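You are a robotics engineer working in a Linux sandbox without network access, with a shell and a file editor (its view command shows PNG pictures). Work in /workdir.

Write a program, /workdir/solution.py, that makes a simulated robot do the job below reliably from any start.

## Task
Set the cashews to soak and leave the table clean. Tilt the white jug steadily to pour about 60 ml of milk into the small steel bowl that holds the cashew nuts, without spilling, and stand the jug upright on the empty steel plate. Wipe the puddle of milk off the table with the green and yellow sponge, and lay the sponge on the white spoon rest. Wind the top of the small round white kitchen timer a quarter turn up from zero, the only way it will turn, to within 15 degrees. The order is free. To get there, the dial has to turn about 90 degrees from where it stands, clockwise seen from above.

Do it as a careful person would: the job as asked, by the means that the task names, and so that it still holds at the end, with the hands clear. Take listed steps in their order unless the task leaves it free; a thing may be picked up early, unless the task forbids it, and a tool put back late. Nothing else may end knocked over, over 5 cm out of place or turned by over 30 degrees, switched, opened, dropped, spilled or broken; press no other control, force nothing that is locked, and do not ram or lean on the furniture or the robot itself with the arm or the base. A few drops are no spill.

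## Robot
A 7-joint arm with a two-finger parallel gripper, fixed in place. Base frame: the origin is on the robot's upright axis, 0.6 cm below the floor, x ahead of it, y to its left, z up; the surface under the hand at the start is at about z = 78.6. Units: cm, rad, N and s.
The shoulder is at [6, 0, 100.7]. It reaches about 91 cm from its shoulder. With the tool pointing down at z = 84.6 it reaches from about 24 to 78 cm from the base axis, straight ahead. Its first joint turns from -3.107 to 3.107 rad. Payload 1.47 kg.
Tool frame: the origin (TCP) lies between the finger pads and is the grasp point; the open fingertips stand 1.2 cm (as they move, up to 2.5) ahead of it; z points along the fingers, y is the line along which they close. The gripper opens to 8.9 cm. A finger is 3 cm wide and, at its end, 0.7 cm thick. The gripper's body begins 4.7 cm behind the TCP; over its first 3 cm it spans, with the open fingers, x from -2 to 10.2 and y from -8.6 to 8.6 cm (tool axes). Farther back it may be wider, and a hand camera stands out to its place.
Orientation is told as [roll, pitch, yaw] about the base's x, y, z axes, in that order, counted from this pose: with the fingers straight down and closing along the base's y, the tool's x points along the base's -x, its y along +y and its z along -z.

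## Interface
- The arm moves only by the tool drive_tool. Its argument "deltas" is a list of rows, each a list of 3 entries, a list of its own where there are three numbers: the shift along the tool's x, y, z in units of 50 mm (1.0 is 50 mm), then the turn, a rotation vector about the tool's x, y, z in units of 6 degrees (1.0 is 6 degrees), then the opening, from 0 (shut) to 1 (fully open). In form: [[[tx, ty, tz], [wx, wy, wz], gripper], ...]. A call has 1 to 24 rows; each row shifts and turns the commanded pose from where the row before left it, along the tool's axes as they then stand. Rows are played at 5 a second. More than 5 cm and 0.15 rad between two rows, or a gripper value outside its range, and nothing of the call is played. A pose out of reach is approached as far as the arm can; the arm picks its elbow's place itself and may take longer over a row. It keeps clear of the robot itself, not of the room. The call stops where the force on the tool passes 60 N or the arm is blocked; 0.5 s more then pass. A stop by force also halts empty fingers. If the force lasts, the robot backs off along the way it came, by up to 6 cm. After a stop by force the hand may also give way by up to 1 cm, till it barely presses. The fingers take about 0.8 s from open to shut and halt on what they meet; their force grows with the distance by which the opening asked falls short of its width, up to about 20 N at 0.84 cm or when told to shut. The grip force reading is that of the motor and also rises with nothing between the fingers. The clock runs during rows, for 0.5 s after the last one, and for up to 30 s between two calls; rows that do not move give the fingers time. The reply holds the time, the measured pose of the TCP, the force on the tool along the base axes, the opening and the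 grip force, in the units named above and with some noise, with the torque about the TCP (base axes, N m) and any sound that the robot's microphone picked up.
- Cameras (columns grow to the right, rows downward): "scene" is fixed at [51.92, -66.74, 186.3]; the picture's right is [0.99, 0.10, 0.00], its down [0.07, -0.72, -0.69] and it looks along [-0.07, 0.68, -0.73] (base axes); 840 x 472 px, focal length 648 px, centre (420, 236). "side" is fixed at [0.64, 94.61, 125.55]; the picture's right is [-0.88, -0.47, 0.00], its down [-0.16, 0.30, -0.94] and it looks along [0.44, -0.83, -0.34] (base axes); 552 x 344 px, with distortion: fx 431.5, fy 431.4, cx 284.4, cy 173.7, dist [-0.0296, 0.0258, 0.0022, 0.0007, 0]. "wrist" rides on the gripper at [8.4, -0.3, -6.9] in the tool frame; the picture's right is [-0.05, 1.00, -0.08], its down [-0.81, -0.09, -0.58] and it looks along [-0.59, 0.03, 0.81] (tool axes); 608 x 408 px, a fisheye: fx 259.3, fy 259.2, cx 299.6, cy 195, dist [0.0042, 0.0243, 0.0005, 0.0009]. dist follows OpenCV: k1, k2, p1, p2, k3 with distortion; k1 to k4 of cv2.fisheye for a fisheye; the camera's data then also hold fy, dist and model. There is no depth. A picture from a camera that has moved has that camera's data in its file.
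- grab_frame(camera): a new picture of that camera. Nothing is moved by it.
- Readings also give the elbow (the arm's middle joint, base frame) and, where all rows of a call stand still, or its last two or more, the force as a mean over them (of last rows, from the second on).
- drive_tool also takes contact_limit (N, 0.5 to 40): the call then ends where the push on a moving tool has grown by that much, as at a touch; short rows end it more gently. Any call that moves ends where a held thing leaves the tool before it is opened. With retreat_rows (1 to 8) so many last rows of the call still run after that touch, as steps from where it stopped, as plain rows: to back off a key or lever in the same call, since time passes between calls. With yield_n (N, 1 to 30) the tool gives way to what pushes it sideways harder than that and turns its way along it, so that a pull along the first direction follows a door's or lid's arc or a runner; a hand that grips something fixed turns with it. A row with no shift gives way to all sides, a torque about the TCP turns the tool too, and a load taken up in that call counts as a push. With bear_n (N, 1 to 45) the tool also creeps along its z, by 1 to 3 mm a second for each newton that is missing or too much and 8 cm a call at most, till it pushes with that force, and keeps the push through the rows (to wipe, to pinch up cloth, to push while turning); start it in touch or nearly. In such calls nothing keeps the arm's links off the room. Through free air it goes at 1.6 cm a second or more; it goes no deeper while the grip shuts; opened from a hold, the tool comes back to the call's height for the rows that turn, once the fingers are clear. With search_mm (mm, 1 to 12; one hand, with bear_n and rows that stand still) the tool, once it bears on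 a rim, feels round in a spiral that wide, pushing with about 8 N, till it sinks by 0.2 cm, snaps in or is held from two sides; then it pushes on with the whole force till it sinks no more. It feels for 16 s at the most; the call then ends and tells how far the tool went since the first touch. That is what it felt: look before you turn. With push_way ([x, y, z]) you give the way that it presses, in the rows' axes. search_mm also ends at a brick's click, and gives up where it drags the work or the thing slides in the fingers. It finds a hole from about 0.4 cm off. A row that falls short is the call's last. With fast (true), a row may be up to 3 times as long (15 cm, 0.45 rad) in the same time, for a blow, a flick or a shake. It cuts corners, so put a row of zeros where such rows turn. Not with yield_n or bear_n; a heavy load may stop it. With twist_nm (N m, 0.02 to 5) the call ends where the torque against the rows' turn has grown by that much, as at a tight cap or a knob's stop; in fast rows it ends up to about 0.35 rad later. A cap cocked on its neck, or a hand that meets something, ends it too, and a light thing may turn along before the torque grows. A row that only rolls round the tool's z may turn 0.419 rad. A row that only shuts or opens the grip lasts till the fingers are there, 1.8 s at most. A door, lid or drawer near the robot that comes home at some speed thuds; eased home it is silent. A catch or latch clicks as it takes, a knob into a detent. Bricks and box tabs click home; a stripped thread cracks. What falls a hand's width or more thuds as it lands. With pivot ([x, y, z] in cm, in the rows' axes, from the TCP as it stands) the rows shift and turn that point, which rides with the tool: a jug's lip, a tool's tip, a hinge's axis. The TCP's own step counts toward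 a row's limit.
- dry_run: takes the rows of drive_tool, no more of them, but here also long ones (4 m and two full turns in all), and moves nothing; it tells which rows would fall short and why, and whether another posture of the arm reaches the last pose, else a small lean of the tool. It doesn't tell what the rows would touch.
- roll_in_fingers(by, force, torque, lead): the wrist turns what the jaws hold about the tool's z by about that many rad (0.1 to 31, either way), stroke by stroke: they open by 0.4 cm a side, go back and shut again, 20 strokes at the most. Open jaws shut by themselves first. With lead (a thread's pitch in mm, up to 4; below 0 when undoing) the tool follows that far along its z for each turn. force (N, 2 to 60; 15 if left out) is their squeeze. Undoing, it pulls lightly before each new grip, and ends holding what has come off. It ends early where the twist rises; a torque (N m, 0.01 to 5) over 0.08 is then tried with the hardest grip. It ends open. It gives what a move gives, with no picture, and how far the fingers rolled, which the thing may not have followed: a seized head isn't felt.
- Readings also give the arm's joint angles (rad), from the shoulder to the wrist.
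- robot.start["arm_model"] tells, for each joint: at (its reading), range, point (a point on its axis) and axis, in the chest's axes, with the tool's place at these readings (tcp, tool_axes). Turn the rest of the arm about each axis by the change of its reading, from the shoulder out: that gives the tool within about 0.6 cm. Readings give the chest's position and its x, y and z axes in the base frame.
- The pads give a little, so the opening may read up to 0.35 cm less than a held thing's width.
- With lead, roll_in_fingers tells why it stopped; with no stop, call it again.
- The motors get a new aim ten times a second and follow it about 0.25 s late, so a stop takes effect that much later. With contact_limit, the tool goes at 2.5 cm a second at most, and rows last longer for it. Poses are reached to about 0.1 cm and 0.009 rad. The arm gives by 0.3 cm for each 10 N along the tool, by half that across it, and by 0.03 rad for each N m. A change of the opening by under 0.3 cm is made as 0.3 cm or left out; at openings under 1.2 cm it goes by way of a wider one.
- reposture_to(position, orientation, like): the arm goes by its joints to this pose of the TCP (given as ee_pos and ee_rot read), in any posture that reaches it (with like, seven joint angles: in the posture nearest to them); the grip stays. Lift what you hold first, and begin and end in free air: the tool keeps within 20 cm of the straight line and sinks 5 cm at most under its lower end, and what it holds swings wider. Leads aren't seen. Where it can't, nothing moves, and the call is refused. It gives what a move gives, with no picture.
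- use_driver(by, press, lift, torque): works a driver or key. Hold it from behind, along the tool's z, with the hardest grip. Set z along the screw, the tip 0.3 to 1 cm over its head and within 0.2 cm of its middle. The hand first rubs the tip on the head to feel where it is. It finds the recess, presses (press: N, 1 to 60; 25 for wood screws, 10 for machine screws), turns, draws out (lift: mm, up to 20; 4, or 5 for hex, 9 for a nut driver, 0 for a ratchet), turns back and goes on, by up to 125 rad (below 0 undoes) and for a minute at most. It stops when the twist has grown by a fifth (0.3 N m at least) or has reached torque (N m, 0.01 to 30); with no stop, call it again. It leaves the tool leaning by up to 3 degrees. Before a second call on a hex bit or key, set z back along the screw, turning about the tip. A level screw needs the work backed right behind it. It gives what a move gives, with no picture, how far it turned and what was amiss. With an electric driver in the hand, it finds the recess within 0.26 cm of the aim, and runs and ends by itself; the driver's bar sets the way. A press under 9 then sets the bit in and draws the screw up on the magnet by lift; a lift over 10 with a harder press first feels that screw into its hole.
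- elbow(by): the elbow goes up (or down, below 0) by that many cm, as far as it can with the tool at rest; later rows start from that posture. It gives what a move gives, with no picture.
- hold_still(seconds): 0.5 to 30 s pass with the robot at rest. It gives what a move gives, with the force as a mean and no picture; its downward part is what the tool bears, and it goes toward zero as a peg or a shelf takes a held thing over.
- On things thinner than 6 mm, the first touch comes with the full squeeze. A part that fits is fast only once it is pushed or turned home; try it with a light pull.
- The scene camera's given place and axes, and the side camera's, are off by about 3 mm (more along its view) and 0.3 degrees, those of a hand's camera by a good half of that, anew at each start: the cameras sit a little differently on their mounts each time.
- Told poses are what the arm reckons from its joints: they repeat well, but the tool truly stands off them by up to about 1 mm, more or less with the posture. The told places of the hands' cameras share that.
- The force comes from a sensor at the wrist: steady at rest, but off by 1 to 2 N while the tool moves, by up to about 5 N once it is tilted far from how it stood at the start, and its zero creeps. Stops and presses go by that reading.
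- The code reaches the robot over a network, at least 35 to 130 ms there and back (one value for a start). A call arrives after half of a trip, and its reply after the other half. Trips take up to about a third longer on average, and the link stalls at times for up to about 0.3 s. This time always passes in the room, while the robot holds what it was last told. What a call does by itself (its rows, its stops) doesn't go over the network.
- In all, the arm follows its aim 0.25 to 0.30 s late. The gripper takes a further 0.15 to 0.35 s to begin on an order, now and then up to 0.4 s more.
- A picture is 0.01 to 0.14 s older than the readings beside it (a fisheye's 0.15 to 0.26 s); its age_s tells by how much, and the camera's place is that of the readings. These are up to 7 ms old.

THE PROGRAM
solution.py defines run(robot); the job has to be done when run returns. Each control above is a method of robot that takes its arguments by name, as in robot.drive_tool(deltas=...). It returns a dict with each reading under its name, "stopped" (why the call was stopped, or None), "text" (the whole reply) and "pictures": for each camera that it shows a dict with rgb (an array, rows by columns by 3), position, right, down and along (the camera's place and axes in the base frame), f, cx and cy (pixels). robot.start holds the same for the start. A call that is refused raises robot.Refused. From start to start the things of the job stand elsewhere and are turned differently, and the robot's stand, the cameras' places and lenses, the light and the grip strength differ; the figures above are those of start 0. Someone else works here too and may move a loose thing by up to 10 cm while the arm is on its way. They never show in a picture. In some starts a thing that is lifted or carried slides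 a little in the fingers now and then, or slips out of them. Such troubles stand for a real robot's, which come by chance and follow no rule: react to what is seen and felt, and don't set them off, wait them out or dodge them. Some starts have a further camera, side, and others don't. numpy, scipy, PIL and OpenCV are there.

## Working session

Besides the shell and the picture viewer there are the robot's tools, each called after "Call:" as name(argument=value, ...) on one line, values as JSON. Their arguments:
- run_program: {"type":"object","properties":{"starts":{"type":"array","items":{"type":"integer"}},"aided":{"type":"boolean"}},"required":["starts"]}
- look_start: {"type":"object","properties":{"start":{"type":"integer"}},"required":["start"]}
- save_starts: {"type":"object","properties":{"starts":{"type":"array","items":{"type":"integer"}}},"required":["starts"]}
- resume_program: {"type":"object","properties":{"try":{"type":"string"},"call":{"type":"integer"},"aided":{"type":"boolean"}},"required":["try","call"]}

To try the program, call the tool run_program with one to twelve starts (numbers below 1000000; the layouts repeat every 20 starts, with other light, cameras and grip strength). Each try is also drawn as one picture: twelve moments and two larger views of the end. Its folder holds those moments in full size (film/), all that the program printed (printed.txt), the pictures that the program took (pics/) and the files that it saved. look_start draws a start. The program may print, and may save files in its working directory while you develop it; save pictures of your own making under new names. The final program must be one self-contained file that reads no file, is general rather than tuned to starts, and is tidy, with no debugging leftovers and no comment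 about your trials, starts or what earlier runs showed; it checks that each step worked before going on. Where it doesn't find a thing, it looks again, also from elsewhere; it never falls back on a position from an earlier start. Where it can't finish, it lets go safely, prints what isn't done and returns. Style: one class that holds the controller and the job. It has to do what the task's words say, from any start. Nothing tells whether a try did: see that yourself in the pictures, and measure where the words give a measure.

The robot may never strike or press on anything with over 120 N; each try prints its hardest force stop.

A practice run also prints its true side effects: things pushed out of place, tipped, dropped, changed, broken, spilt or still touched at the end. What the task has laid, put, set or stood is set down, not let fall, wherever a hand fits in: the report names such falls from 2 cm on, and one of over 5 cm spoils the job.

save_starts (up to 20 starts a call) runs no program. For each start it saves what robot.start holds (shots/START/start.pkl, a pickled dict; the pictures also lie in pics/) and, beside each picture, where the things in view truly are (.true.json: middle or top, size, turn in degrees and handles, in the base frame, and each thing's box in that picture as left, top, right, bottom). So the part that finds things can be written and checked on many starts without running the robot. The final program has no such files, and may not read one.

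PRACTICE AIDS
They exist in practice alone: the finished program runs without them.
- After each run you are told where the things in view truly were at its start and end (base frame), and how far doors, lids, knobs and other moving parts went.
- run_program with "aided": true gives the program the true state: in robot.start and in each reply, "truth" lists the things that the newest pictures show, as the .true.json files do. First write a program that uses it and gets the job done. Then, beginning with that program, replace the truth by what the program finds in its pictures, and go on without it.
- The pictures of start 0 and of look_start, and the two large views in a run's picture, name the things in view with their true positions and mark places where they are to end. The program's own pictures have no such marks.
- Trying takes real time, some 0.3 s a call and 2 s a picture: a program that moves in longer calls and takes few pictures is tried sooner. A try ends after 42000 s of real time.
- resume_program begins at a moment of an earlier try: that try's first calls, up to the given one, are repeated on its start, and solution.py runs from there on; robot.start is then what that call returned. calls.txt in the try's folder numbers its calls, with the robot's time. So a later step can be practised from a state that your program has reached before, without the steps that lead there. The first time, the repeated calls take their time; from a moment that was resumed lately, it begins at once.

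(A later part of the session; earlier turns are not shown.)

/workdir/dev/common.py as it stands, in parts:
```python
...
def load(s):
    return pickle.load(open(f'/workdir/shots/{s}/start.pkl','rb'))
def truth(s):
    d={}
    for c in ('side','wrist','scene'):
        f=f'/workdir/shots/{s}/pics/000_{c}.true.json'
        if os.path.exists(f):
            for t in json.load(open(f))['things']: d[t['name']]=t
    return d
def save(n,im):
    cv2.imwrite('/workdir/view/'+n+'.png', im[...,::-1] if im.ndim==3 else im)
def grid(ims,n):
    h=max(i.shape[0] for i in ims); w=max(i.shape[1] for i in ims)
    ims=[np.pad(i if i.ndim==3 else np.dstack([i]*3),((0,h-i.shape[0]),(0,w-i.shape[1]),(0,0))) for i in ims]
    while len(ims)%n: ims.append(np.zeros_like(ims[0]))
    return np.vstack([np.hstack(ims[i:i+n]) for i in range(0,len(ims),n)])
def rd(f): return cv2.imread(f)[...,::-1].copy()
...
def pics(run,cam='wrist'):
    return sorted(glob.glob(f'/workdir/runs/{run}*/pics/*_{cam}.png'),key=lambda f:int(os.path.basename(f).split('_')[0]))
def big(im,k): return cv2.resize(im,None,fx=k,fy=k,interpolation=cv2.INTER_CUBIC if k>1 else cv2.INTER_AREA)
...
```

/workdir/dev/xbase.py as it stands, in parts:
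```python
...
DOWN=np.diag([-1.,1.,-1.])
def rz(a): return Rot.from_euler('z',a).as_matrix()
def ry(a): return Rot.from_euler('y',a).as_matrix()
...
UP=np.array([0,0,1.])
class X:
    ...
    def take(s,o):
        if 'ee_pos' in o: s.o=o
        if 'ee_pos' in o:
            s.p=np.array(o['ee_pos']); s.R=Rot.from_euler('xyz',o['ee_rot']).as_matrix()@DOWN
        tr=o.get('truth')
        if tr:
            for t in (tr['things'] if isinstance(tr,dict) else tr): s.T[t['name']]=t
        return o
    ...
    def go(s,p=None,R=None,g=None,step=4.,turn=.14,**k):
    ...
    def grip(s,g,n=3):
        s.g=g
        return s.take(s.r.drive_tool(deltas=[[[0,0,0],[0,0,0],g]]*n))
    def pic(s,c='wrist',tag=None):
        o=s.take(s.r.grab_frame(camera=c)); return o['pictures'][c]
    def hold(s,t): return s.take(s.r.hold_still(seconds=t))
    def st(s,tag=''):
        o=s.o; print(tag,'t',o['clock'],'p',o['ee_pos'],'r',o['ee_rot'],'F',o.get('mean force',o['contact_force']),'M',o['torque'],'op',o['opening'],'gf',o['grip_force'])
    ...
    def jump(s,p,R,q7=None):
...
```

Call:
run_program(starts=[0], aided=true)

```text
start 0: the program ran to its end; ended at 169 s after 117 calls; force stops 0; side effects: cashew was pushed out of place; picture: runs/005_start0/film.png
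truly, at the start (base frame, cm): milk jug middle [61.3, 1.1, 83.6], turned -166.0 degrees; cashew bowl middle [50.1, 13.7, 80.6], turned -180.0 degrees; steel serving plate middle [70.8, 27.8, 79.8], turned -42.0 degrees; sponge middle [38.4, 38.8, 80.2]; spoon rest middle [59.7, 42.2, 80.0], turned -149.0 degrees; dial middle [25.7, 32.6, 83.4], turned to 0.0 degrees (shut 0.0, open 355.0); kitchen timer middle [25.7, 32.6, 80.3], turned 8.0 degrees; cashew middle [47.9, 13.6, 79.4], turned -162.0 degrees; cashew middle [50.0, 15.8, 79.4], turned 112.0 degrees; cashew middle [49.6, 13.7, 79.4], turned -153.0 degrees; cashew middle [50.9, 14.1, 79.5], turned 24.0 degrees; cashew middle [50.1, 11.7, 79.4], turned -68.0 degrees; cashew middle [52.2, 13.8, 79.4], turned 21.0 degrees; plantain slice middle [45.0, 48.1, 79.9]
truly, at the end (base frame, cm): milk jug middle [69.1, 28.1, 84.0], turned -5.0 degrees; cashew bowl middle [50.0, 13.8, 80.6], turned -180.0 degrees; steel serving plate middle [70.8, 27.8, 79.8], turned -42.0 degrees; sponge middle [38.4, 38.8, 80.2]; spoon rest middle [59.7, 42.2, 80.0], turned -149.0 degrees; dial middle [25.7, 32.6, 83.4], turned to 0.0 degrees (shut 0.0, open 355.0); cashew middle [48.1, 13.9, 79.4], turned -169.0 degrees; cashew middle [49.5, 13.7, 79.4], turned -158.0 degrees; cashew middle [49.9, 15.9, 79.4], turned 112.0 degrees; cashew middle [50.1, 11.6, 79.4], turned -69.0 degrees; cashew middle [51.1, 13.7, 79.4], turned 26.0 degrees; cashew middle [52.4, 13.9, 79.4], turned 9.0 degrees; kitchen timer middle [25.7, 32.6, 80.3], turned 8.0 degrees; plantain slice middle [45.0, 48.1, 79.9]; plantain slice middle [48.4, 49.9, 79.5]; plantain slice middle [52.0, 50.2, 79.8]
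truly, parts that move: dial turns from 0 (shut) to 355 (open) degrees: 0 at the start, 0 to 0 on the way, 0 at the end
.24
    22 11
39 [-0.245 -0.06  -4.255] [0.015 0.    0.005] [0.02, 0.09, 0.01] 6.24
    21 11
42 [-0.22  -0.025 -4.235] [0.    0.005 0.005] [0.02, 0.08, 0.0] 6.24
    24 11
45 [-0.26   0.175 -4.34 ] [0.01  0.005 0.   ] [0.0, 0.09, -0.04] 6.24
    27 11
48 [-0.25   0.095 -4.25 ] [0.01  0.005 0.   ] [0.02, 0.1, -0.01] 6.24
    30 11
51 [-0.425  0.1   -4.245] [0.005 0.01  0.005] [0.0, 0.07, -0.02] 6.24
    33 11
54 [-0.345  0.225 -4.28 ] [0.005 0.005 0.01 ] [0.01, 0.12, -0.03] 6.24
    36 11
57 [-0.49   0.18  -4.275] [0.    0.    0.005] [0.01, 0.1, -0.03] 6.24
    39 11
clock: 120.5
ee_pos: [54.81, 13.0, 89.08]
ee_rot: [0.005, 0.997, 3.005]
contact_force: [-0.5, 0.2, -4.3]
mean force: [-0.49, 0.18, -4.28]
torque: [0.01, 0.1, -0.03]
opening: 6.24
grip_force: 19.8
joint angles: [0.171, 0.014, 0.169, 2.47, -2.154, 0.487, 2.484]
elbow: [11.4, 1.8, 129.89]
chest position: [0.02, -0.0, 100.7]
chest axes: [[1.0, 0.0, -0.0001], [0.0, 1.0, 0.0], [0.0001, 0.0, 1.0]]
after [-0.212 -0.025 -4.1  ] [0.011 0.005 0.01 ] [-0.01, -0.09, -0.02] 6.24
{'name': 'milk jug', 'centre': [56.7, 12.6, 88.9], 'size': [11.5, 7.5, 10.0], 'yaw': -7.0, 'tilt': 18, 'foot_top_z': [82.4, 95.5], 'handles': [[62.1, 11.9, 88.5]]} {'name': 'cashew bowl', 'centre': [50.0, 13.8, 80.6], 'size': [9.6, 9.4, 4.1], 'yaw': -180.0, 'tilt': 0, 'foot_top_z': [78.6, 82.6]}
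off 0.39 0.005 [70.8 27.8 93.3] [0.384, 1.175, 0.129, 0.309, -0.12, 1.656, 0.562]
[0.384, 1.175, 0.129, 0.309, -0.12, 1.656, 0.562] t 140.5 p [70.51, 27.55, 93.25] r [-0.002, 0.003, 3.004] F [-0.7, -0.3, -3.8] M [0.05, -0.15, -0.02] op 6.24 gf 19.8
after [-0.162  0.012 -4.11 ] [0.004 0.004 0.007] [0.0, -0.05, 0.0] 6.24
STOP stopped in row 9: the force on the tool changed by as much as was asked; the commanded pose now lies on the row's line, as far along as the tool got
off 1.51 0.002 [70.8 27.8 86.8] [0.368, 1.031, 0.099, 0.714, -0.086, 1.398, 0.574]
 t 152.9 p [70.8, 27.86, 88.31] r [-0.002, 0.0, 3.001] F [-0.2, -0.1, -2.0] M [0.01, -0.06, -0.01] op 6.24 gf 20.1
{'name': 'milk jug', 'centre': [72.1, 27.5, 84.0], 'size': [11.5, 7.5, 10.0], 'yaw': -7.0, 'tilt': 18, 'foot_top_z': [77.4, 90.5], 'handles': [[77.5, 26.8, 83.6]]}
off 2.06 0.011 [70.8 27.9 94.3] [0.384, 1.091, 0.091, 0.496, -0.087, 1.559, 0.574]
empty [-0.085  0.042  0.062] [0.011 0.004 0.013] [-0.01, -0.02, -0.02] 8.88
{'name': 'milk jug', 'centre': [69.1, 28.1, 84.0], 'size': [11.5, 7.5, 10.0], 'yaw': -5.0, 'tilt': 0, 'foot_top_z': [79.0, 89.0], 'handles': [[74.4, 27.6, 85.3]]}
```

```bash
cd /workdir/dev && head -19 ../runs/005_start0/printed.txt | cut -c1-300; python3 -c "
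from common import *
f=pics('005'); print(len(f))
g=pics('005','scene')
cr=lambda i: big(rd(g[i])[190:394,300:604],2)
save('a',grid([rd(f[3]),rd(f[5]),rd(f[16]),cr(1),cr(5),cr(12)],3))"
```

```text
jump [ 0.17  0.33 -0.18  1.51  0.06  1.31  2.89] 1.125435071969092e-15 [0.223, 0.337, -0.243, 1.504, 0.084, 1.311, 2.868] None
empty [-0.262 -0.17   0.072] [0.011 0.014 0.025] [0.04, -0.03, -0.01] 8.88
 t 22.2 p [63.1, 1.64, 87.25] r [-0.004, -0.002, 0.239] F [0.04, -0.03, 0.46] M [-0.04, 0.0, -0.02] op 6.32 gf 19.9
full [ 0.038 -0.065 -4.082] [0.013 0.005 0.004] [0.01, -0.02, 0.0] 6.27
{'name': 'milk jug', 'centre': [61.3, 0.9, 90.6], 'size': [11.5, 7.5, 10.0], 'yaw': -165.0, 'tilt': 0, 'foot_top_z': [85.6, 95.6], 'handles': [[56.1, -0.5, 91.9]]}
full [-0.162 -0.235 -4.162] [0.008 0.015 0.015] [0.05, -0.01, -0.01] 6.27
[0.117, 0.169, 0.148, 1.932, -0.028, 1.042, 0.424]
15 [-0.155 -0.1   -4.265] [0.005 0.01  0.005] [0.04, 0.03, 0.0] 6.27
    14 11
25 [-0.185 -0.02  -4.255] [0.005 0.    0.005] [0.03, 0.05, 0.0] 6.27
    21 11
30 [-0.185 -0.005 -4.21 ] [0.005 0.005 0.   ] [0.04, 0.08, -0.01] 6.27
    22 11
33 [-0.135  0.01  -4.45 ] [0.015 0.01  0.   ] [0.01, 0.06, -0.01] 6.24
    21 11
36 [-0.19  -0.05  -4.145] [0.01  0.01  0.005] [0.02, 0.06, -0.01] 6.24
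    22 11
39 [-0.245 -0.06  -4.255] [0.015 0.    0.005] [0.02, 0.09, 0.01] 6.24
    21 11
25
```

View /workdir/view/a.png

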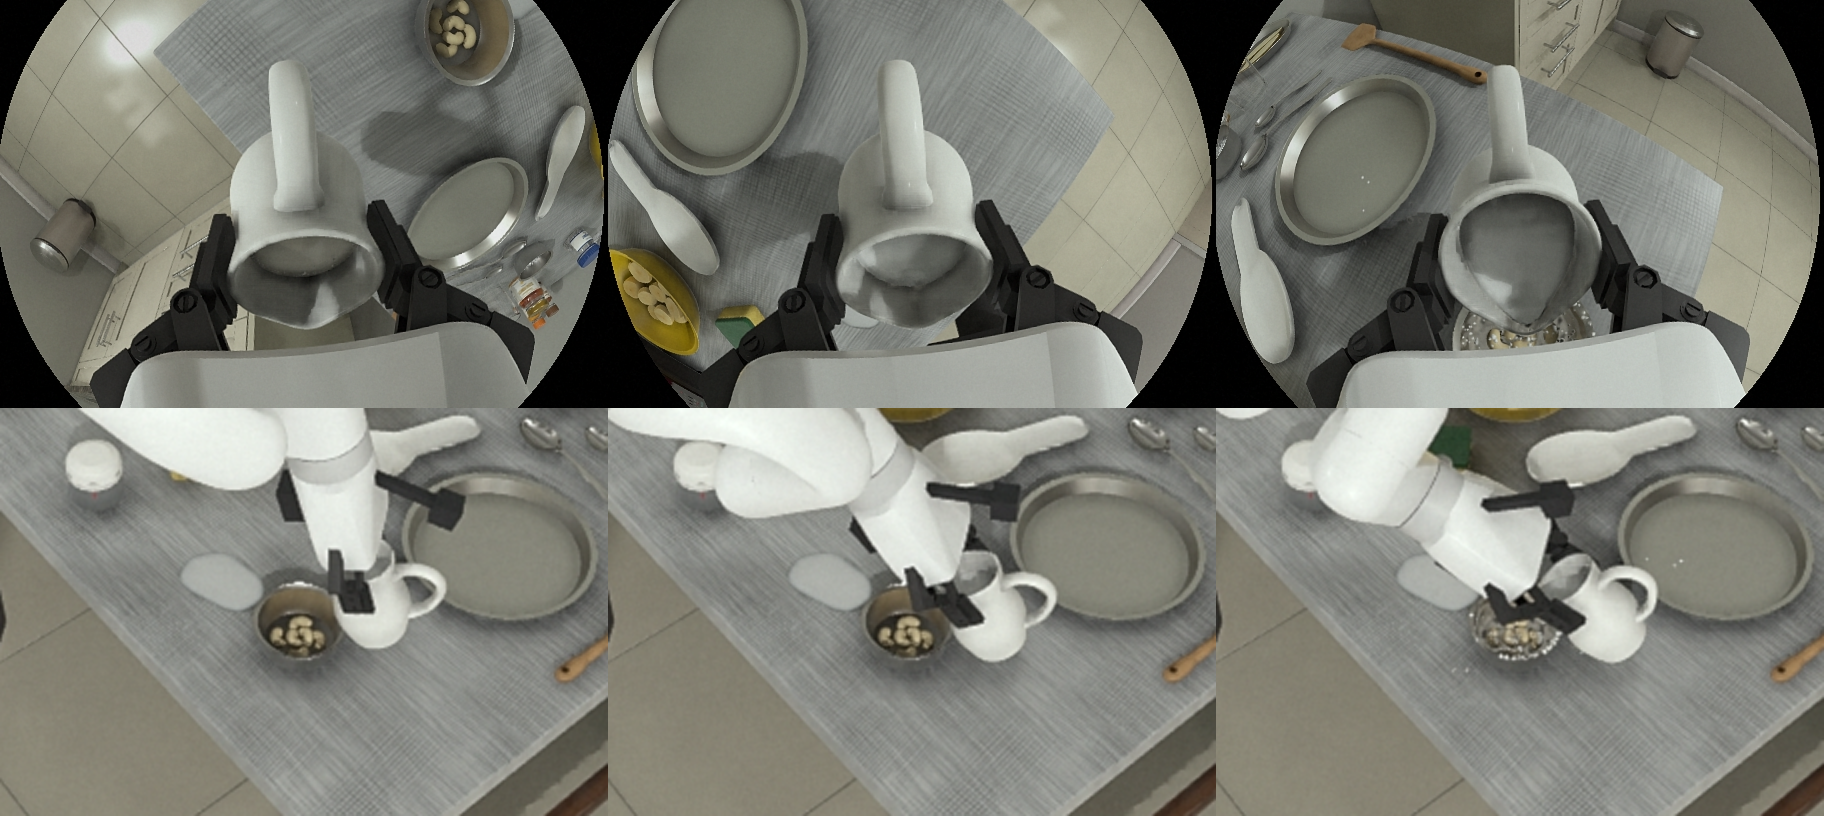

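```bash
cd /workdir/dev && python3 -c "
from common import *
f=pics('005')
cr=lambda i: big(rd(f[i])[160:360,200:420],2)
c2=lambda i,y: big(rd(f[i])[y:y+200,200:420],2)
save('a',grid([cr(4),cr(7),cr(12),cr(13),cr(14),cr(15),cr(16),cr(17),cr(19),c2(22,40),c2(23,0),c2(24,20)],4))"
```

```text
(no output)
```

View /workdir/view/a.png

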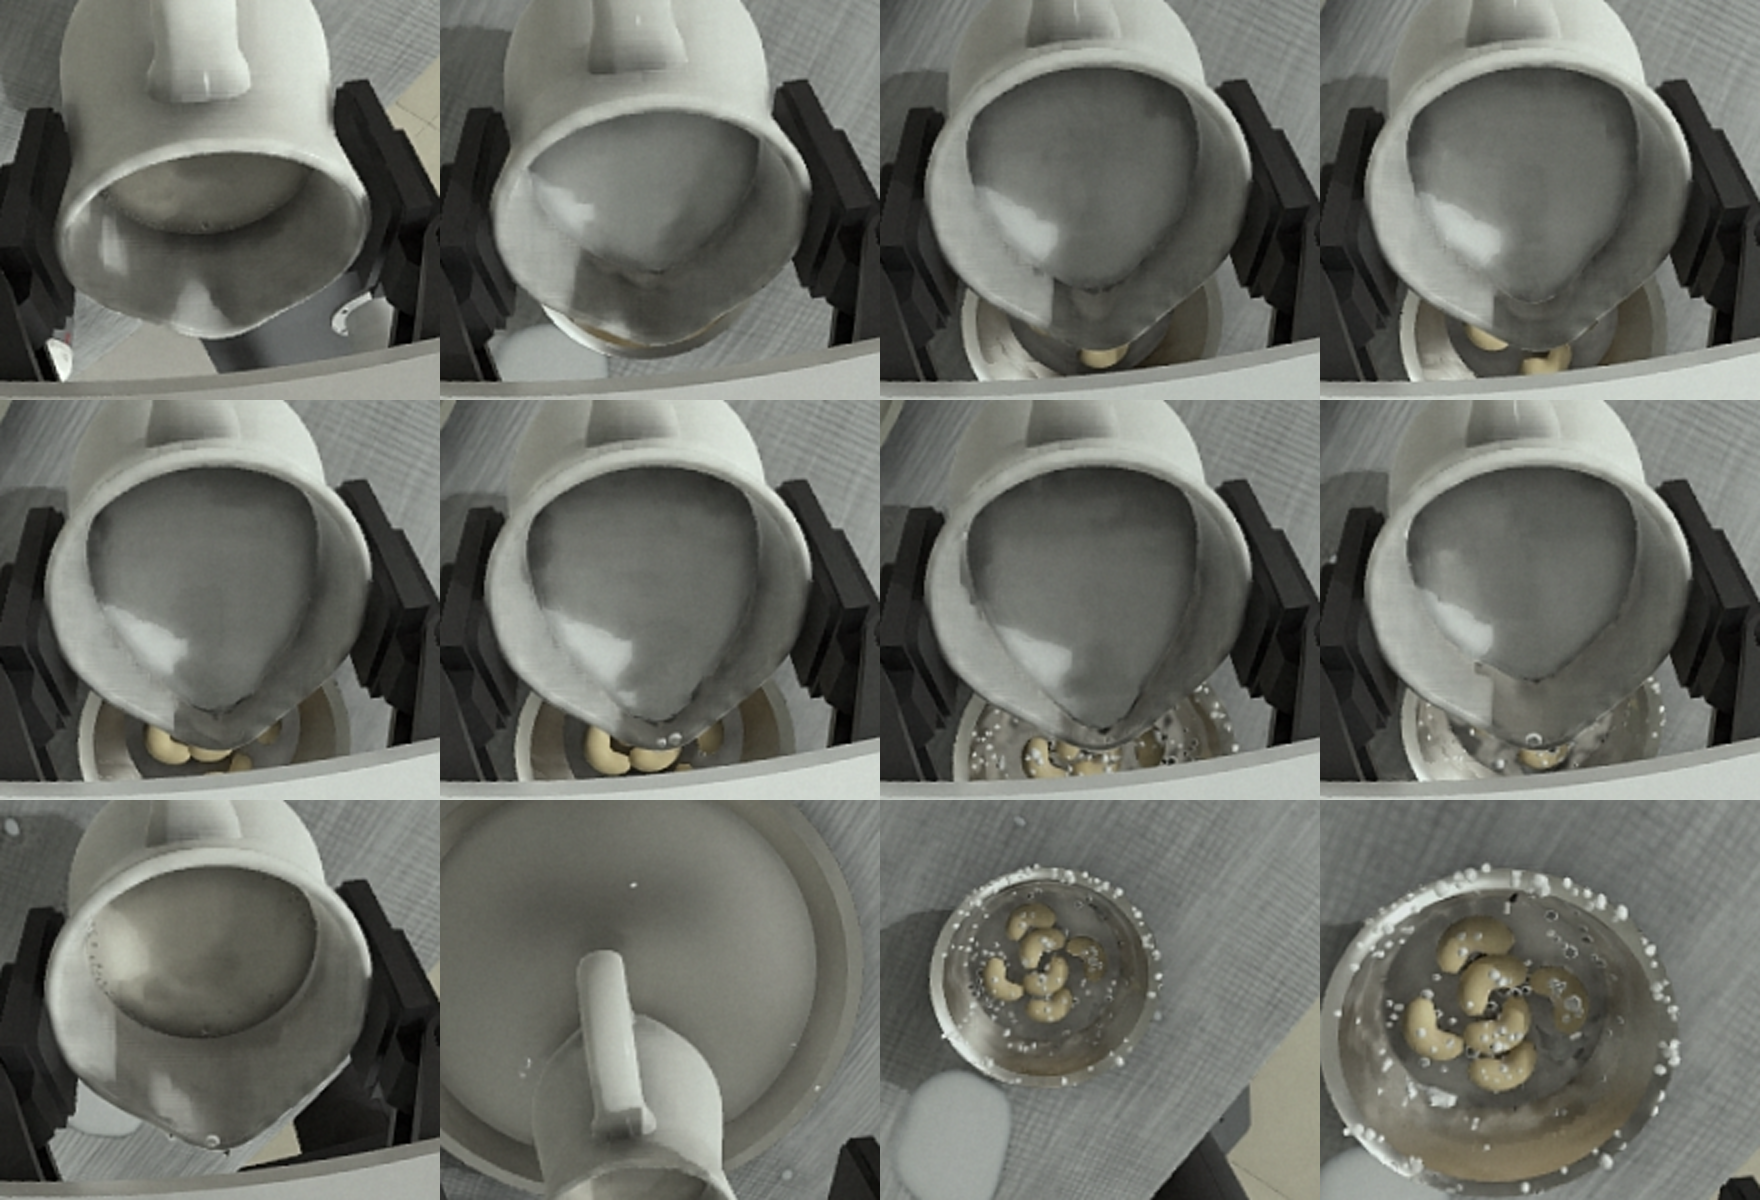

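```bash
cd /workdir && cat > dev/vol.py <<'E'
import numpy as np
Z=[0,1,2,3,3.6,4.4,5,6,7,8,9,10]; RO=[2.72,3.1,3.42,3.68,3.75,3.68,3.52,3.27,3.05,2.9,2.95,3.08]
def vox(wall=.28,floor=.5,d=.08):
    x,y,z=np.meshgrid(np.arange(-4+d/2,4,d),np.arange(-4+d/2,4,d),np.arange(floor+d/2,10,d),indexing='ij')
    a=np.arctan2(y,x)
    r=np.interp(z,Z,RO)-wall+.82*np.clip((z-7.8)/2.2,0,1)**1.3*np.exp(-(a/.42)**2)
    m=np.hypot(x,y)<r
    return x[m],z[m],d**3
if __name__=='__main__':
    x,z,dv=vox()
    print([(h,round((z<h).sum()*dv)) for h in np.arange(4,9,.5).tolist()])
    for head in (0,.2):
        print([(t,round(((z-10)*np.cos(np.radians(t))-(x-3.75)*np.sin(np.radians(t))<head).sum()*dv)) for t in range(25,85,5)])
E
python3 dev/vol.py
cat > dev/e5.py <<'E'
def run(robot):
    s=X(robot)
    j=s.T['milk jug']; z0=j['foot_top_z'][0]
    a=np.radians(j['yaw']); h=np.array([np.cos(a),np.sin(a),0]); c=np.array(j['centre'])-1.83*h; c[2]=z0
    b=np.array(s.T['cashew bowl']['centre']); b[2]=z0
    pl=np.array(s.T['steel serving plate']['centre']); pl[2]=z0; pl[:2]*=1-2/np.hypot(*pl[:2])
    R=rz(a+np.pi)@DOWN
    def weigh(tag,n=14,amp=.06):
        F=[]
        for i in range(n):
            o=s.take(robot.drive_tool(deltas=[[[0,amp*(-1)**i,0],[0,0,0],s.g]]+[[[0,0,0],[0,0,0],s.g]]*5)); F.append(o['mean force'])
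        F=np.array(F); print(tag,o['clock'],np.mean(F,0).round(3),np.std(F,0).round(3),F[:,2].tolist())
    s.jump(c+[0,0,22],R,2.5); s.pic()
    s.go(c+[0,0,14],R); weigh('empty',amp=.02); weigh('empty',amp=.06);weigh('empty',amp=.2); weigh('empty',amp=.6)
    G=6.2
    s.go(c+[0,0,14],R);s.go(c+[0,0,G],R,step=1); s.grip(.88); s.grip(.6,5); s.st(); s.pic()
    s.go(c+[0,0,G+7],R,step=1); weigh('full',amp=.15); s.pic(); print(s.T['milk jug'])
    yaw=2.8; d=np.array([np.cos(yaw),np.sin(yaw),0]); lip=np.array([-3.9,0,G-10])
    def pose(t):
        R=rz(yaw)@ry(np.radians(t))@DOWN
        L=b-1.8*d+UP*np.interp(t,[0,20,35,45,55,70],[16,13,10.,8.2,7,6])
        return L-R@lip,R
    def tilt(ts):
        rows=[];p,R=s.p,s.R
        for t in ts:
            p1,R1=pose(t); rows+=s.rows(p,R,p1,R1,s.g); p,R=p1,R1
        s.take(robot.drive_tool(deltas=rows)); s.pic(); s.pic('scene'); s.st((t,s.T['milk jug']['tilt']))
    s.go(*pose(0),step=1.5,turn=.1); weigh('full',amp=.15); s.pic(); print(s.o['joint angles'])
    tilt(np.arange(2,35,2))
    tilt(np.arange(35,59,1))
    for i in range(5): s.hold(.5); s.st(); s.pic('scene')
    tilt(np.arange(54,-1,-3))
    weigh('after',amp=.15); s.pic('scene'); print(s.T['milk jug'],s.T['cashew bowl'])
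    s.go(pl+[0,0,G+6],rz(yaw)@DOWN,step=1.5); s.st(s.o['joint angles']); weigh('after',amp=.15)
    s.go(pl+[0,0,G+1.2],rz(yaw)@DOWN,step=1)
    s.go(pl+[0,0,G-.5],rz(yaw)@DOWN,step=.1,contact_limit=3); s.st(); s.pic();  print(s.T['milk jug'])
    s.grip(1); s.go(s.p+[0,0,7],step=1); s.go(b+[0,0,18]+d*4); weigh('empty',amp=.15); s.pic(); print(s.T['milk jug'])
    s.go(b+[0,0,9]+d*3); s.pic(); s.pic('scene')
E
cat dev/xbase.py dev/e5.py > solution.py
```

```text
[(4.0, 111), (4.5, 129), (5.0, 145), (5.5, 163), (6.0, 177), (6.5, 190), (7.0, 202), (7.5, 215), (8.0, 226), (8.5, 236)]
[(25, 232), (30, 222), (35, 210), (40, 194), (45, 174), (50, 152), (55, 126), (60, 96), (65, 69), (70, 45), (75, 25), (80, 10)]
[(25, 237), (30, 228), (35, 216), (40, 202), (45, 184), (50, 161), (55, 135), (60, 106), (65, 78), (70, 53), (75, 31), (80, 14)]
```

Call:
run_program(starts=[0], aided=true)

```text
start 0: the program ran to its end; ended at 291 s after 170 calls; force stops 0; side effects: none; picture: runs/006_start0/film.png
truly, at the start (base frame, cm): milk jug middle [61.3, 1.1, 83.6], turned -166.0 degrees; cashew bowl middle [50.1, 13.7, 80.6], turned -180.0 degrees; steel serving plate middle [70.8, 27.8, 79.8], turned -42.0 degrees; sponge middle [38.4, 38.8, 80.2]; spoon rest middle [59.7, 42.2, 80.0], turned -149.0 degrees; dial middle [25.7, 32.6, 83.4], turned to 0.0 degrees (shut 0.0, open 355.0); kitchen timer middle [25.7, 32.6, 80.3], turned 8.0 degrees; cashew middle [47.9, 13.6, 79.4], turned -162.0 degrees; cashew middle [50.0, 15.8, 79.4], turned 112.0 degrees; cashew middle [49.6, 13.7, 79.4], turned -153.0 degrees; cashew middle [50.9, 14.1, 79.5], turned 24.0 degrees; cashew middle [50.1, 11.7, 79.4], turned -68.0 degrees; cashew middle [52.2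, 13.8, 79.4], turned 21.0 degrees; plantain slice middle [45.0, 48.1, 79.9]
truly, at the end (base frame, cm): milk jug middle [70.8, 26.3, 84.0], turned -19.0 degrees; cashew bowl middle [50.1, 13.7, 80.6], turned -180.0 degrees; steel serving plate middle [70.8, 27.8, 79.8], turned -42.0 degrees; sponge middle [38.4, 38.8, 80.2]; spoon rest middle [59.7, 42.2, 80.0], turned -149.0 degrees; dial middle [25.7, 32.6, 83.4], turned to 0.0 degrees (shut 0.0, open 355.0); kitchen timer middle [25.7, 32.6, 80.3], turned 8.0 degrees; plantain slice middle [45.0, 48.1, 79.9]; plantain slice middle [48.4, 49.9, 79.5]; plantain slice middle [52.0, 50.2, 79.8]; plantain slice middle [44.7, 51.1, 80.3]; plantain slice middle [42.5, 53.1, 79.5]; plantain slice middle [51.7, 53.4, 80.6]; plantain slice middle [47.2, 53.5, 79.6]; yellow bowl middle [47.1, 53.7, 81.2], turned -45.0 degrees; plantain slice middle [43.4, 55.1, 80.7]
truly, parts that move: dial turns from 0 (shut) to 355 (open) degrees: 0 at the start, 0 to 0 on the way, 0 at the end
.8] F [-0.1, 0.4, -4.4] M [-0.04, 0.02, -0.05] op 7.15 gf 20.2
(np.int64(58), 58) t 187.4 p [56.83, 11.34, 86.7] r [0.014, 1.017, 2.812] F [-0.1, 0.1, -3.8] M [0.01, 0.04, -0.03] op 7.15 gf 19.6
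 t 188.9 p [56.83, 11.32, 86.76] r [0.014, 1.017, 2.81] F [-0.19, 0.22, -3.7] M [0.0, 0.03, -0.04] op 7.15 gf 19.8
 t 190.1 p [56.83, 11.32, 86.76] r [0.014, 1.017, 2.81] F [-0.17, 0.21, -3.65] M [-0.01, 0.04, -0.05] op 7.15 gf 19.7
 t 191.3 p [56.83, 11.32, 86.76] r [0.014, 1.017, 2.81] F [-0.16, 0.2, -3.63] M [-0.01, 0.01, -0.05] op 7.15 gf 19.9
 t 192.6 p [56.83, 11.32, 86.76] r [0.014, 1.017, 2.81] F [-0.14, 0.18, -3.6] M [0.01, 0.04, -0.03] op 7.15 gf 19.6
 t 193.8 p [56.83, 11.32, 86.76] r [0.014, 1.017, 2.81] F [-0.13, 0.19, -3.62] M [0.01, 0.05, -0.03] op 7.15 gf 19.7
(np.int64(0), 0) t 198.3 p [55.54, 11.77, 90.83] r [-0.002, 0.002, 2.803] F [0.1, -0.1, -3.5] M [0.02, 0.02, -0.01] op 7.15 gf 20.0
after 224.3 [-8.200e-02 -2.000e-03 -3.406e+00] [0.121 0.063 0.098] [-3.33, -3.53, -3.4, -3.53, -3.49, -3.35, -3.51, -3.38, -3.38, -3.44, -3.22, -3.32, -3.53, -3.28]
{'name': 'milk jug', 'centre': [57.2, 11.0, 89.5], 'size': [11.5, 7.5, 10.0], 'yaw': -19.0, 'tilt': 0, 'foot_top_z': [84.4, 94.5], 'handles': [[62.2, 9.3, 90.8]]} {'name': 'cashew bowl', 'centre': [50.1, 13.7, 80.6], 'size': [9.6, 9.4, 4.1], 'yaw': -180.0, 'tilt': 0, 'foot_top_z': [78.6, 82.6]}
[0.335, 0.873, 0.14, 0.929, -0.112, 1.344, 0.789] t 227.9 p [68.99, 26.99, 90.78] r [0.0, 0.003, 2.803] F [0.2, 0.0, -3.7] M [0.01, 0.03, -0.02] op 7.15 gf 19.8
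after 253.5 [-0.081  0.056 -3.374] [0.097 0.08  0.083] [-3.41, -3.42, -3.36, -3.47, -3.2, -3.33, -3.48, -3.36, -3.39, -3.29, -3.26, -3.39, -3.37, -3.51]
STOP stopped in row 11: the force on the tool changed by as much as was asked; the commanded pose now lies on the row's line, as far along as the tool got
off 1.02 0.005 [68.9 27.1 84.3] [0.335, 0.897, 0.129, 1.04, -0.11, 1.208, 0.794]
 t 258.2 p [68.95, 27.1, 85.32] r [0.0, 0.004, 2.803] F [0.1, 0.0, -1.7] M [-0.01, -0.05, 0.0] op 7.15 gf 19.5
{'name': 'milk jug', 'centre': [70.8, 26.3, 84.0], 'size': [11.5, 7.5, 10.0], 'yaw': -19.0, 'tilt': 0, 'foot_top_z': [79.0, 89.0], 'handles': [[75.8, 24.5, 85.3]]}
empty 289.7 [-0.174  0.004  0.092] [0.081 0.103 0.092] [0.26, 0.07, -0.05, 0.05, 0.06, 0.09, 0.0, 0.26, 0.13, 0.04, 0.13, 0.07, -0.02, 0.2]
{'name': 'milk jug', 'centre': [70.8, 26.3, 84.0], 'size': [11.5, 7.5, 10.0], 'yaw': -19.0, 'tilt': 0, 'foot_top_z': [79.0, 89.0], 'handles': [[75.8, 24.5, 85.3]]}
```

```bash
cd /workdir/dev && head -11 ../runs/006_start0/printed.txt | cut -c1-300; python3 -c "
from common import *
f=pics('006'); print(len(f))
g=pics('006','scene')
cr=lambda i: big(rd(g[i])[190:394,300:604],2)
save('a',grid([rd(f[3]),rd(f[6]),rd(f[-1]),cr(1),cr(2),cr(8)],3))"
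```

```text
jump [ 0.17  0.33 -0.18  1.51  0.06  1.31  2.89] 1.125435071969092e-15 [0.223, 0.337, -0.243, 1.504, 0.084, 1.311, 2.868] None
empty 33.7 [-0.061 -0.072  0.175] [0.09  0.104 0.083] [0.13, 0.15, 0.18, 0.12, 0.16, 0.31, 0.22, 0.21, 0.15, 0.21, 0.32, 0.23, 0.06, 0.0]
empty 59.4 [-0.016 -0.081  0.154] [0.09  0.072 0.073] [0.1, 0.25, 0.28, 0.15, 0.07, 0.26, 0.12, 0.03, 0.09, 0.18, 0.22, 0.11, 0.13, 0.16]
empty 85.1 [ 0.021 -0.02   0.201] [0.07  0.075 0.103] [0.27, 0.32, 0.23, 0.18, -0.01, 0.26, 0.22, 0.14, 0.08, 0.19, 0.41, 0.27, 0.09, 0.17]
empty 110.7 [-0.073 -0.031  0.174] [0.096 0.228 0.079] [0.2, 0.04, 0.27, 0.24, 0.11, 0.05, 0.27, 0.19, 0.12, 0.26, 0.09, 0.27, 0.15, 0.17]
 t 117.5 p [63.07, 1.48, 84.89] r [0.002, 0.0, 0.241] F [-0.2, 0.4, 0.79] M [0.13, 0.01, 0.01] op 7.15 gf 20.3
full 145.3 [-0.096  0.059 -4.201] [0.09  0.082 0.089] [-4.19, -4.16, -4.15, -4.15, -4.28, -4.23, -4.31, -4.02, -4.4, -4.13, -4.16, -4.17, -4.27, -4.2]
{'name': 'milk jug', 'centre': [61.3, 1.0, 90.5], 'size': [11.5, 7.5, 10.0], 'yaw': -166.0, 'tilt': 1, 'foot_top_z': [85.4, 95.5], 'handles': [[56.1, -0.3, 91.8]]}
full 177.7 [-0.101  0.047 -4.149] [0.107 0.09  0.055] [-4.17, -4.07, -4.2, -4.2, -4.14, -4.11, -4.09, -4.12, -4.23, -4.11, -4.23, -4.16, -4.2, -4.06]
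[0.105, 0.192, 0.136, 1.988, -0.028, 0.963, 0.599]
(np.int64(34), 34) t 181.8 p [56.85, 11.3, 87.8] r [-0.007, 0.59, 2.8] F [-0.1, 0.4, -4.4] M [-0.04, 0.02, -0.05] op 7.15 gf 20.2
11
```

View /workdir/view/a.png

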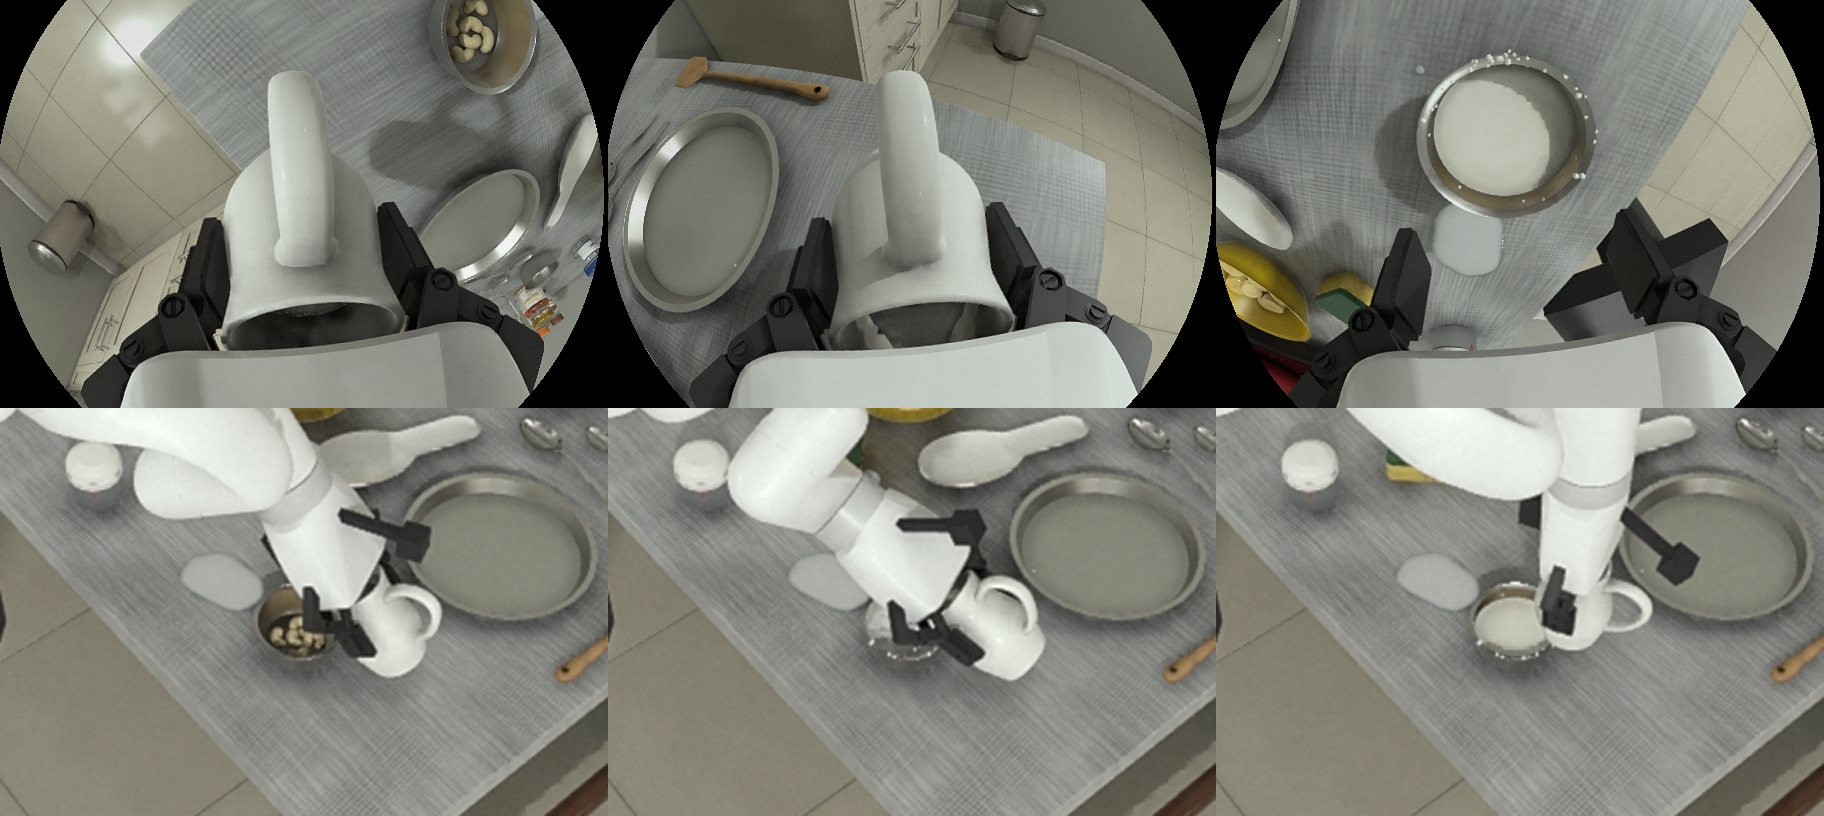

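Call:
save_starts(starts=[20,21,22,23,24,25,26,27,28,29,30,31,32,33,34,35,36,37,38,39])

```text
shots/20: start.pkl, pics/000_scene.true.json, pics/000_wrist.true.json, pics/000_side.true.json
shots/21: start.pkl, pics/000_scene.true.json, pics/000_wrist.true.json, pics/000_side.true.json
shots/22: start.pkl, pics/000_scene.true.json, pics/000_wrist.true.json, pics/000_side.true.json
shots/23: start.pkl, pics/000_scene.true.json, pics/000_wrist.true.json, pics/000_side.true.json
shots/24: start.pkl, pics/000_scene.true.json, pics/000_wrist.true.json, pics/000_side.true.json
shots/25: start.pkl, pics/000_scene.true.json, pics/000_wrist.true.json, pics/000_side.true.json
shots/26: start.pkl, pics/000_scene.true.json, pics/000_wrist.true.json, pics/000_side.true.json
shots/27: start.pkl, pics/000_scene.true.json, pics/000_wrist.true.json, pics/000_side.true.json
shots/28: start.pkl, pics/000_scene.true.json, pics/000_wrist.true.json, pics/000_side.true.json
shots/29: start.pkl, pics/000_scene.true.json, pics/000_wrist.true.json, pics/000_side.true.json
shots/30: start.pkl, pics/000_scene.true.json, pics/000_wrist.true.json, pics/000_side.true.json
shots/31: start.pkl, pics/000_scene.true.json, pics/000_wrist.true.json, pics/000_side.true.json
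shots/32: start.pkl, pics/000_scene.true.json, pics/000_wrist.true.json, pics/000_side.true.json
shots/33: start.pkl, pics/000_scene.true.json, pics/000_wrist.true.json, pics/000_side.true.json
shots/34: start.pkl, pics/000_scene.true.json, pics/000_wrist.true.json, pics/000_side.true.json
shots/35: start.pkl, pics/000_scene.true.json, pics/000_wrist.true.json, pics/000_side.true.json
shots/36: start.pkl, pics/000_scene.true.json, pics/000_wrist.true.json, pics/000_side.true.json
shots/37: start.pkl, pics/000_scene.true.json, pics/000_wrist.true.json, pics/000_side.true.json
shots/38: start.pkl, pics/000_scene.true.json, pics/000_wrist.true.json, pics/000_side.true.json
shots/39: start.pkl, pics/000_scene.true.json, pics/000_wrist.true.json, pics/000_side.true.json
```

```bash
cd /workdir/dev && python3 -c "
from common import *
for s in range(20,40):
    S=load(s);T=truth(s);T0=truth(s-20)
    print(s,len(S['pictures']),S['pictures']['scene']['position'].round(),S['pictures']['scene']['f'],S['pictures']['wrist']['f'],[ (np.array(T[n]['centre'])-T0[n]['centre']).round(1).tolist() for n in ['milk jug','cashew bowl','sponge','dial']],T['milk jug']['yaw']-T0['milk jug']['yaw'],T['milk jug']['size'],T['dial']['now'])
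save('a',big(grid([load(s)['pictures']['wrist']['rgb'] for s in range(20,36)],4),.7))
"
```

```text
20 3 [107.  43. 161.] 463.8 269.7 [[0.0, 0.0, 0.0], [0.0, 0.0, 0.0], [0.0, 0.0, 0.0], [0.0, 0.0, 0.0]] 0.0 [11.5, 7.5, 10.0] 0.0
21 3 [ 71.  79. 162.] 634.6 267.8 [[0.0, 0.0, 0.0], [0.0, 0.0, 0.0], [0.0, 0.0, 0.0], [0.0, 0.0, 0.0]] 0.0 [11.5, 7.5, 10.0] 0.0
22 3 [ 75.  70. 170.] 503.8 288.4 [[0.0, 0.0, 0.0], [0.0, 0.0, 0.0], [0.0, 0.0, 0.0], [0.0, 0.0, 0.0]] 0.0 [11.5, 7.5, 10.0] 0.0
23 3 [ 28. 105. 159.] 639.8 259.5 [[0.0, 0.0, 0.0], [0.0, 0.0, 0.0], [0.0, 0.0, 0.0], [0.0, 0.0, 0.0]] 0.0 [11.5, 7.5, 10.0] 0.0
24 3 [122.  26. 155.] 456.5 274.9 [[0.0, 0.0, 0.0], [0.0, 0.0, 0.0], [0.0, 0.0, 0.0], [0.0, 0.0, 0.0]] 0.0 [11.5, 7.5, 10.0] 0.0
25 3 [ 11.  96. 167.] 648.4 263.5 [[0.0, 0.0, 0.0], [0.0, 0.0, 0.0], [0.0, 0.0, 0.0], [0.0, 0.0, 0.0]] 0.0 [11.5, 7.5, 10.0] 0.0
26 3 [103.  15. 168.] 424.4 266.9 [[0.0, 0.0, 0.0], [0.0, 0.0, 0.0], [0.0, 0.0, 0.0], [0.0, 0.0, 0.0]] 0.0 [11.5, 7.5, 10.0] 0.0
27 3 [106.  37. 164.] 411.6 274.9 [[0.0, 0.0, 0.0], [0.0, 0.0, 0.0], [0.0, 0.0, 0.0], [0.0, 0.0, 0.0]] 0.0 [11.5, 7.5, 10.0] 0.0
28 3 [103.  65. 147.] 648.4 270.4 [[0.0, 0.0, 0.0], [0.0, 0.0, 0.0], [0.0, 0.0, 0.0], [0.0, 0.0, 0.0]] 0.0 [11.5, 7.5, 10.0] 0.0
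29 3 [ 87.  60. 153.] 648.4 284.0 [[0.0, 0.0, 0.0], [0.0, 0.0, 0.0], [0.0, 0.0, 0.0], [0.0, 0.0, 0.0]] 0.0 [11.5, 7.5, 10.0] 0.0
30 3 [ 97. -40. 151.] 566.8 283.6 [[0.0, 0.0, 0.0], [0.0, 0.0, 0.0], [0.0, 0.0, 0.0], [0.0, 0.0, 0.0]] 0.0 [11.5, 7.5, 10.0] 0.0
31 3 [ 96.  42. 163.] 648.4 271.5 [[0.0, 0.0, 0.0], [0.0, 0.0, 0.0], [0.0, 0.0, 0.0], [0.0, 0.0, 0.0]] 0.0 [11.5, 7.5, 10.0] 0.0
32 3 [ 92.  57. 171.] 532.5 267.7 [[0.0, 0.0, 0.0], [0.0, 0.0, 0.0], [0.0, 0.0, 0.0], [0.0, 0.0, 0.0]] 0.0 [11.5, 7.5, 10.0] 0.0
33 3 [ 57. -29. 173.] 619.8 261.1 [[0.0, 0.0, 0.0], [0.0, 0.0, 0.0], [0.0, 0.0, 0.0], [0.0, 0.0, 0.0]] 0.0 [11.5, 7.5, 10.0] 0.0
34 3 [103.  36. 171.] 473.3 280.7 [[0.0, 0.0, 0.0], [0.0, 0.0, 0.0], [0.0, 0.0, 0.0], [-0.1, 0.0, 0.0]] 0.0 [11.5, 7.5, 10.0] 0.0
35 3 [ 72. -44. 162.] 627.0 276.3 [[0.0, 0.0, 0.0], [0.0, 0.0, 0.0], [0.0, 0.0, 0.0], [0.0, 0.0, 0.0]] 0.0 [11.5, 7.5, 10.0] 0.0
36 3 [ 34. 114. 145.] 648.4 287.5 [[0.0, 0.0, 0.0], [0.0, 0.0, 0.0], [0.0, 0.0, 0.0], [0.0, 0.0, 0.0]] 0.0 [11.5, 7.5, 10.0] 0.0
37 3 [ 74. -53. 160.] 634.4 252.0 [[0.0, 0.0, 0.0], [0.0, 0.0, 0.0], [0.0, 0.0, 0.0], [0.0, 0.0, 0.0]] 0.0 [11.5, 7.5, 10.0] 0.0
38 3 [ 98.  12. 174.] 520.1 267.3 [[0.0, 0.0, 0.0], [0.0, 0.0, 0.0], [0.0, 0.0, 0.0], [0.0, 0.0, 0.0]] 0.0 [11.5, 7.5, 10.0] 0.0
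39 3 [118. -41. 171.] 648.4 266.7 [[0.0, 0.0, 0.0], [0.0, 0.1, 0.0], [0.0, 0.0, 0.0], [0.0, 0.0, 0.0]] 0.0 [11.5, 7.5, 10.0] 0.0
```

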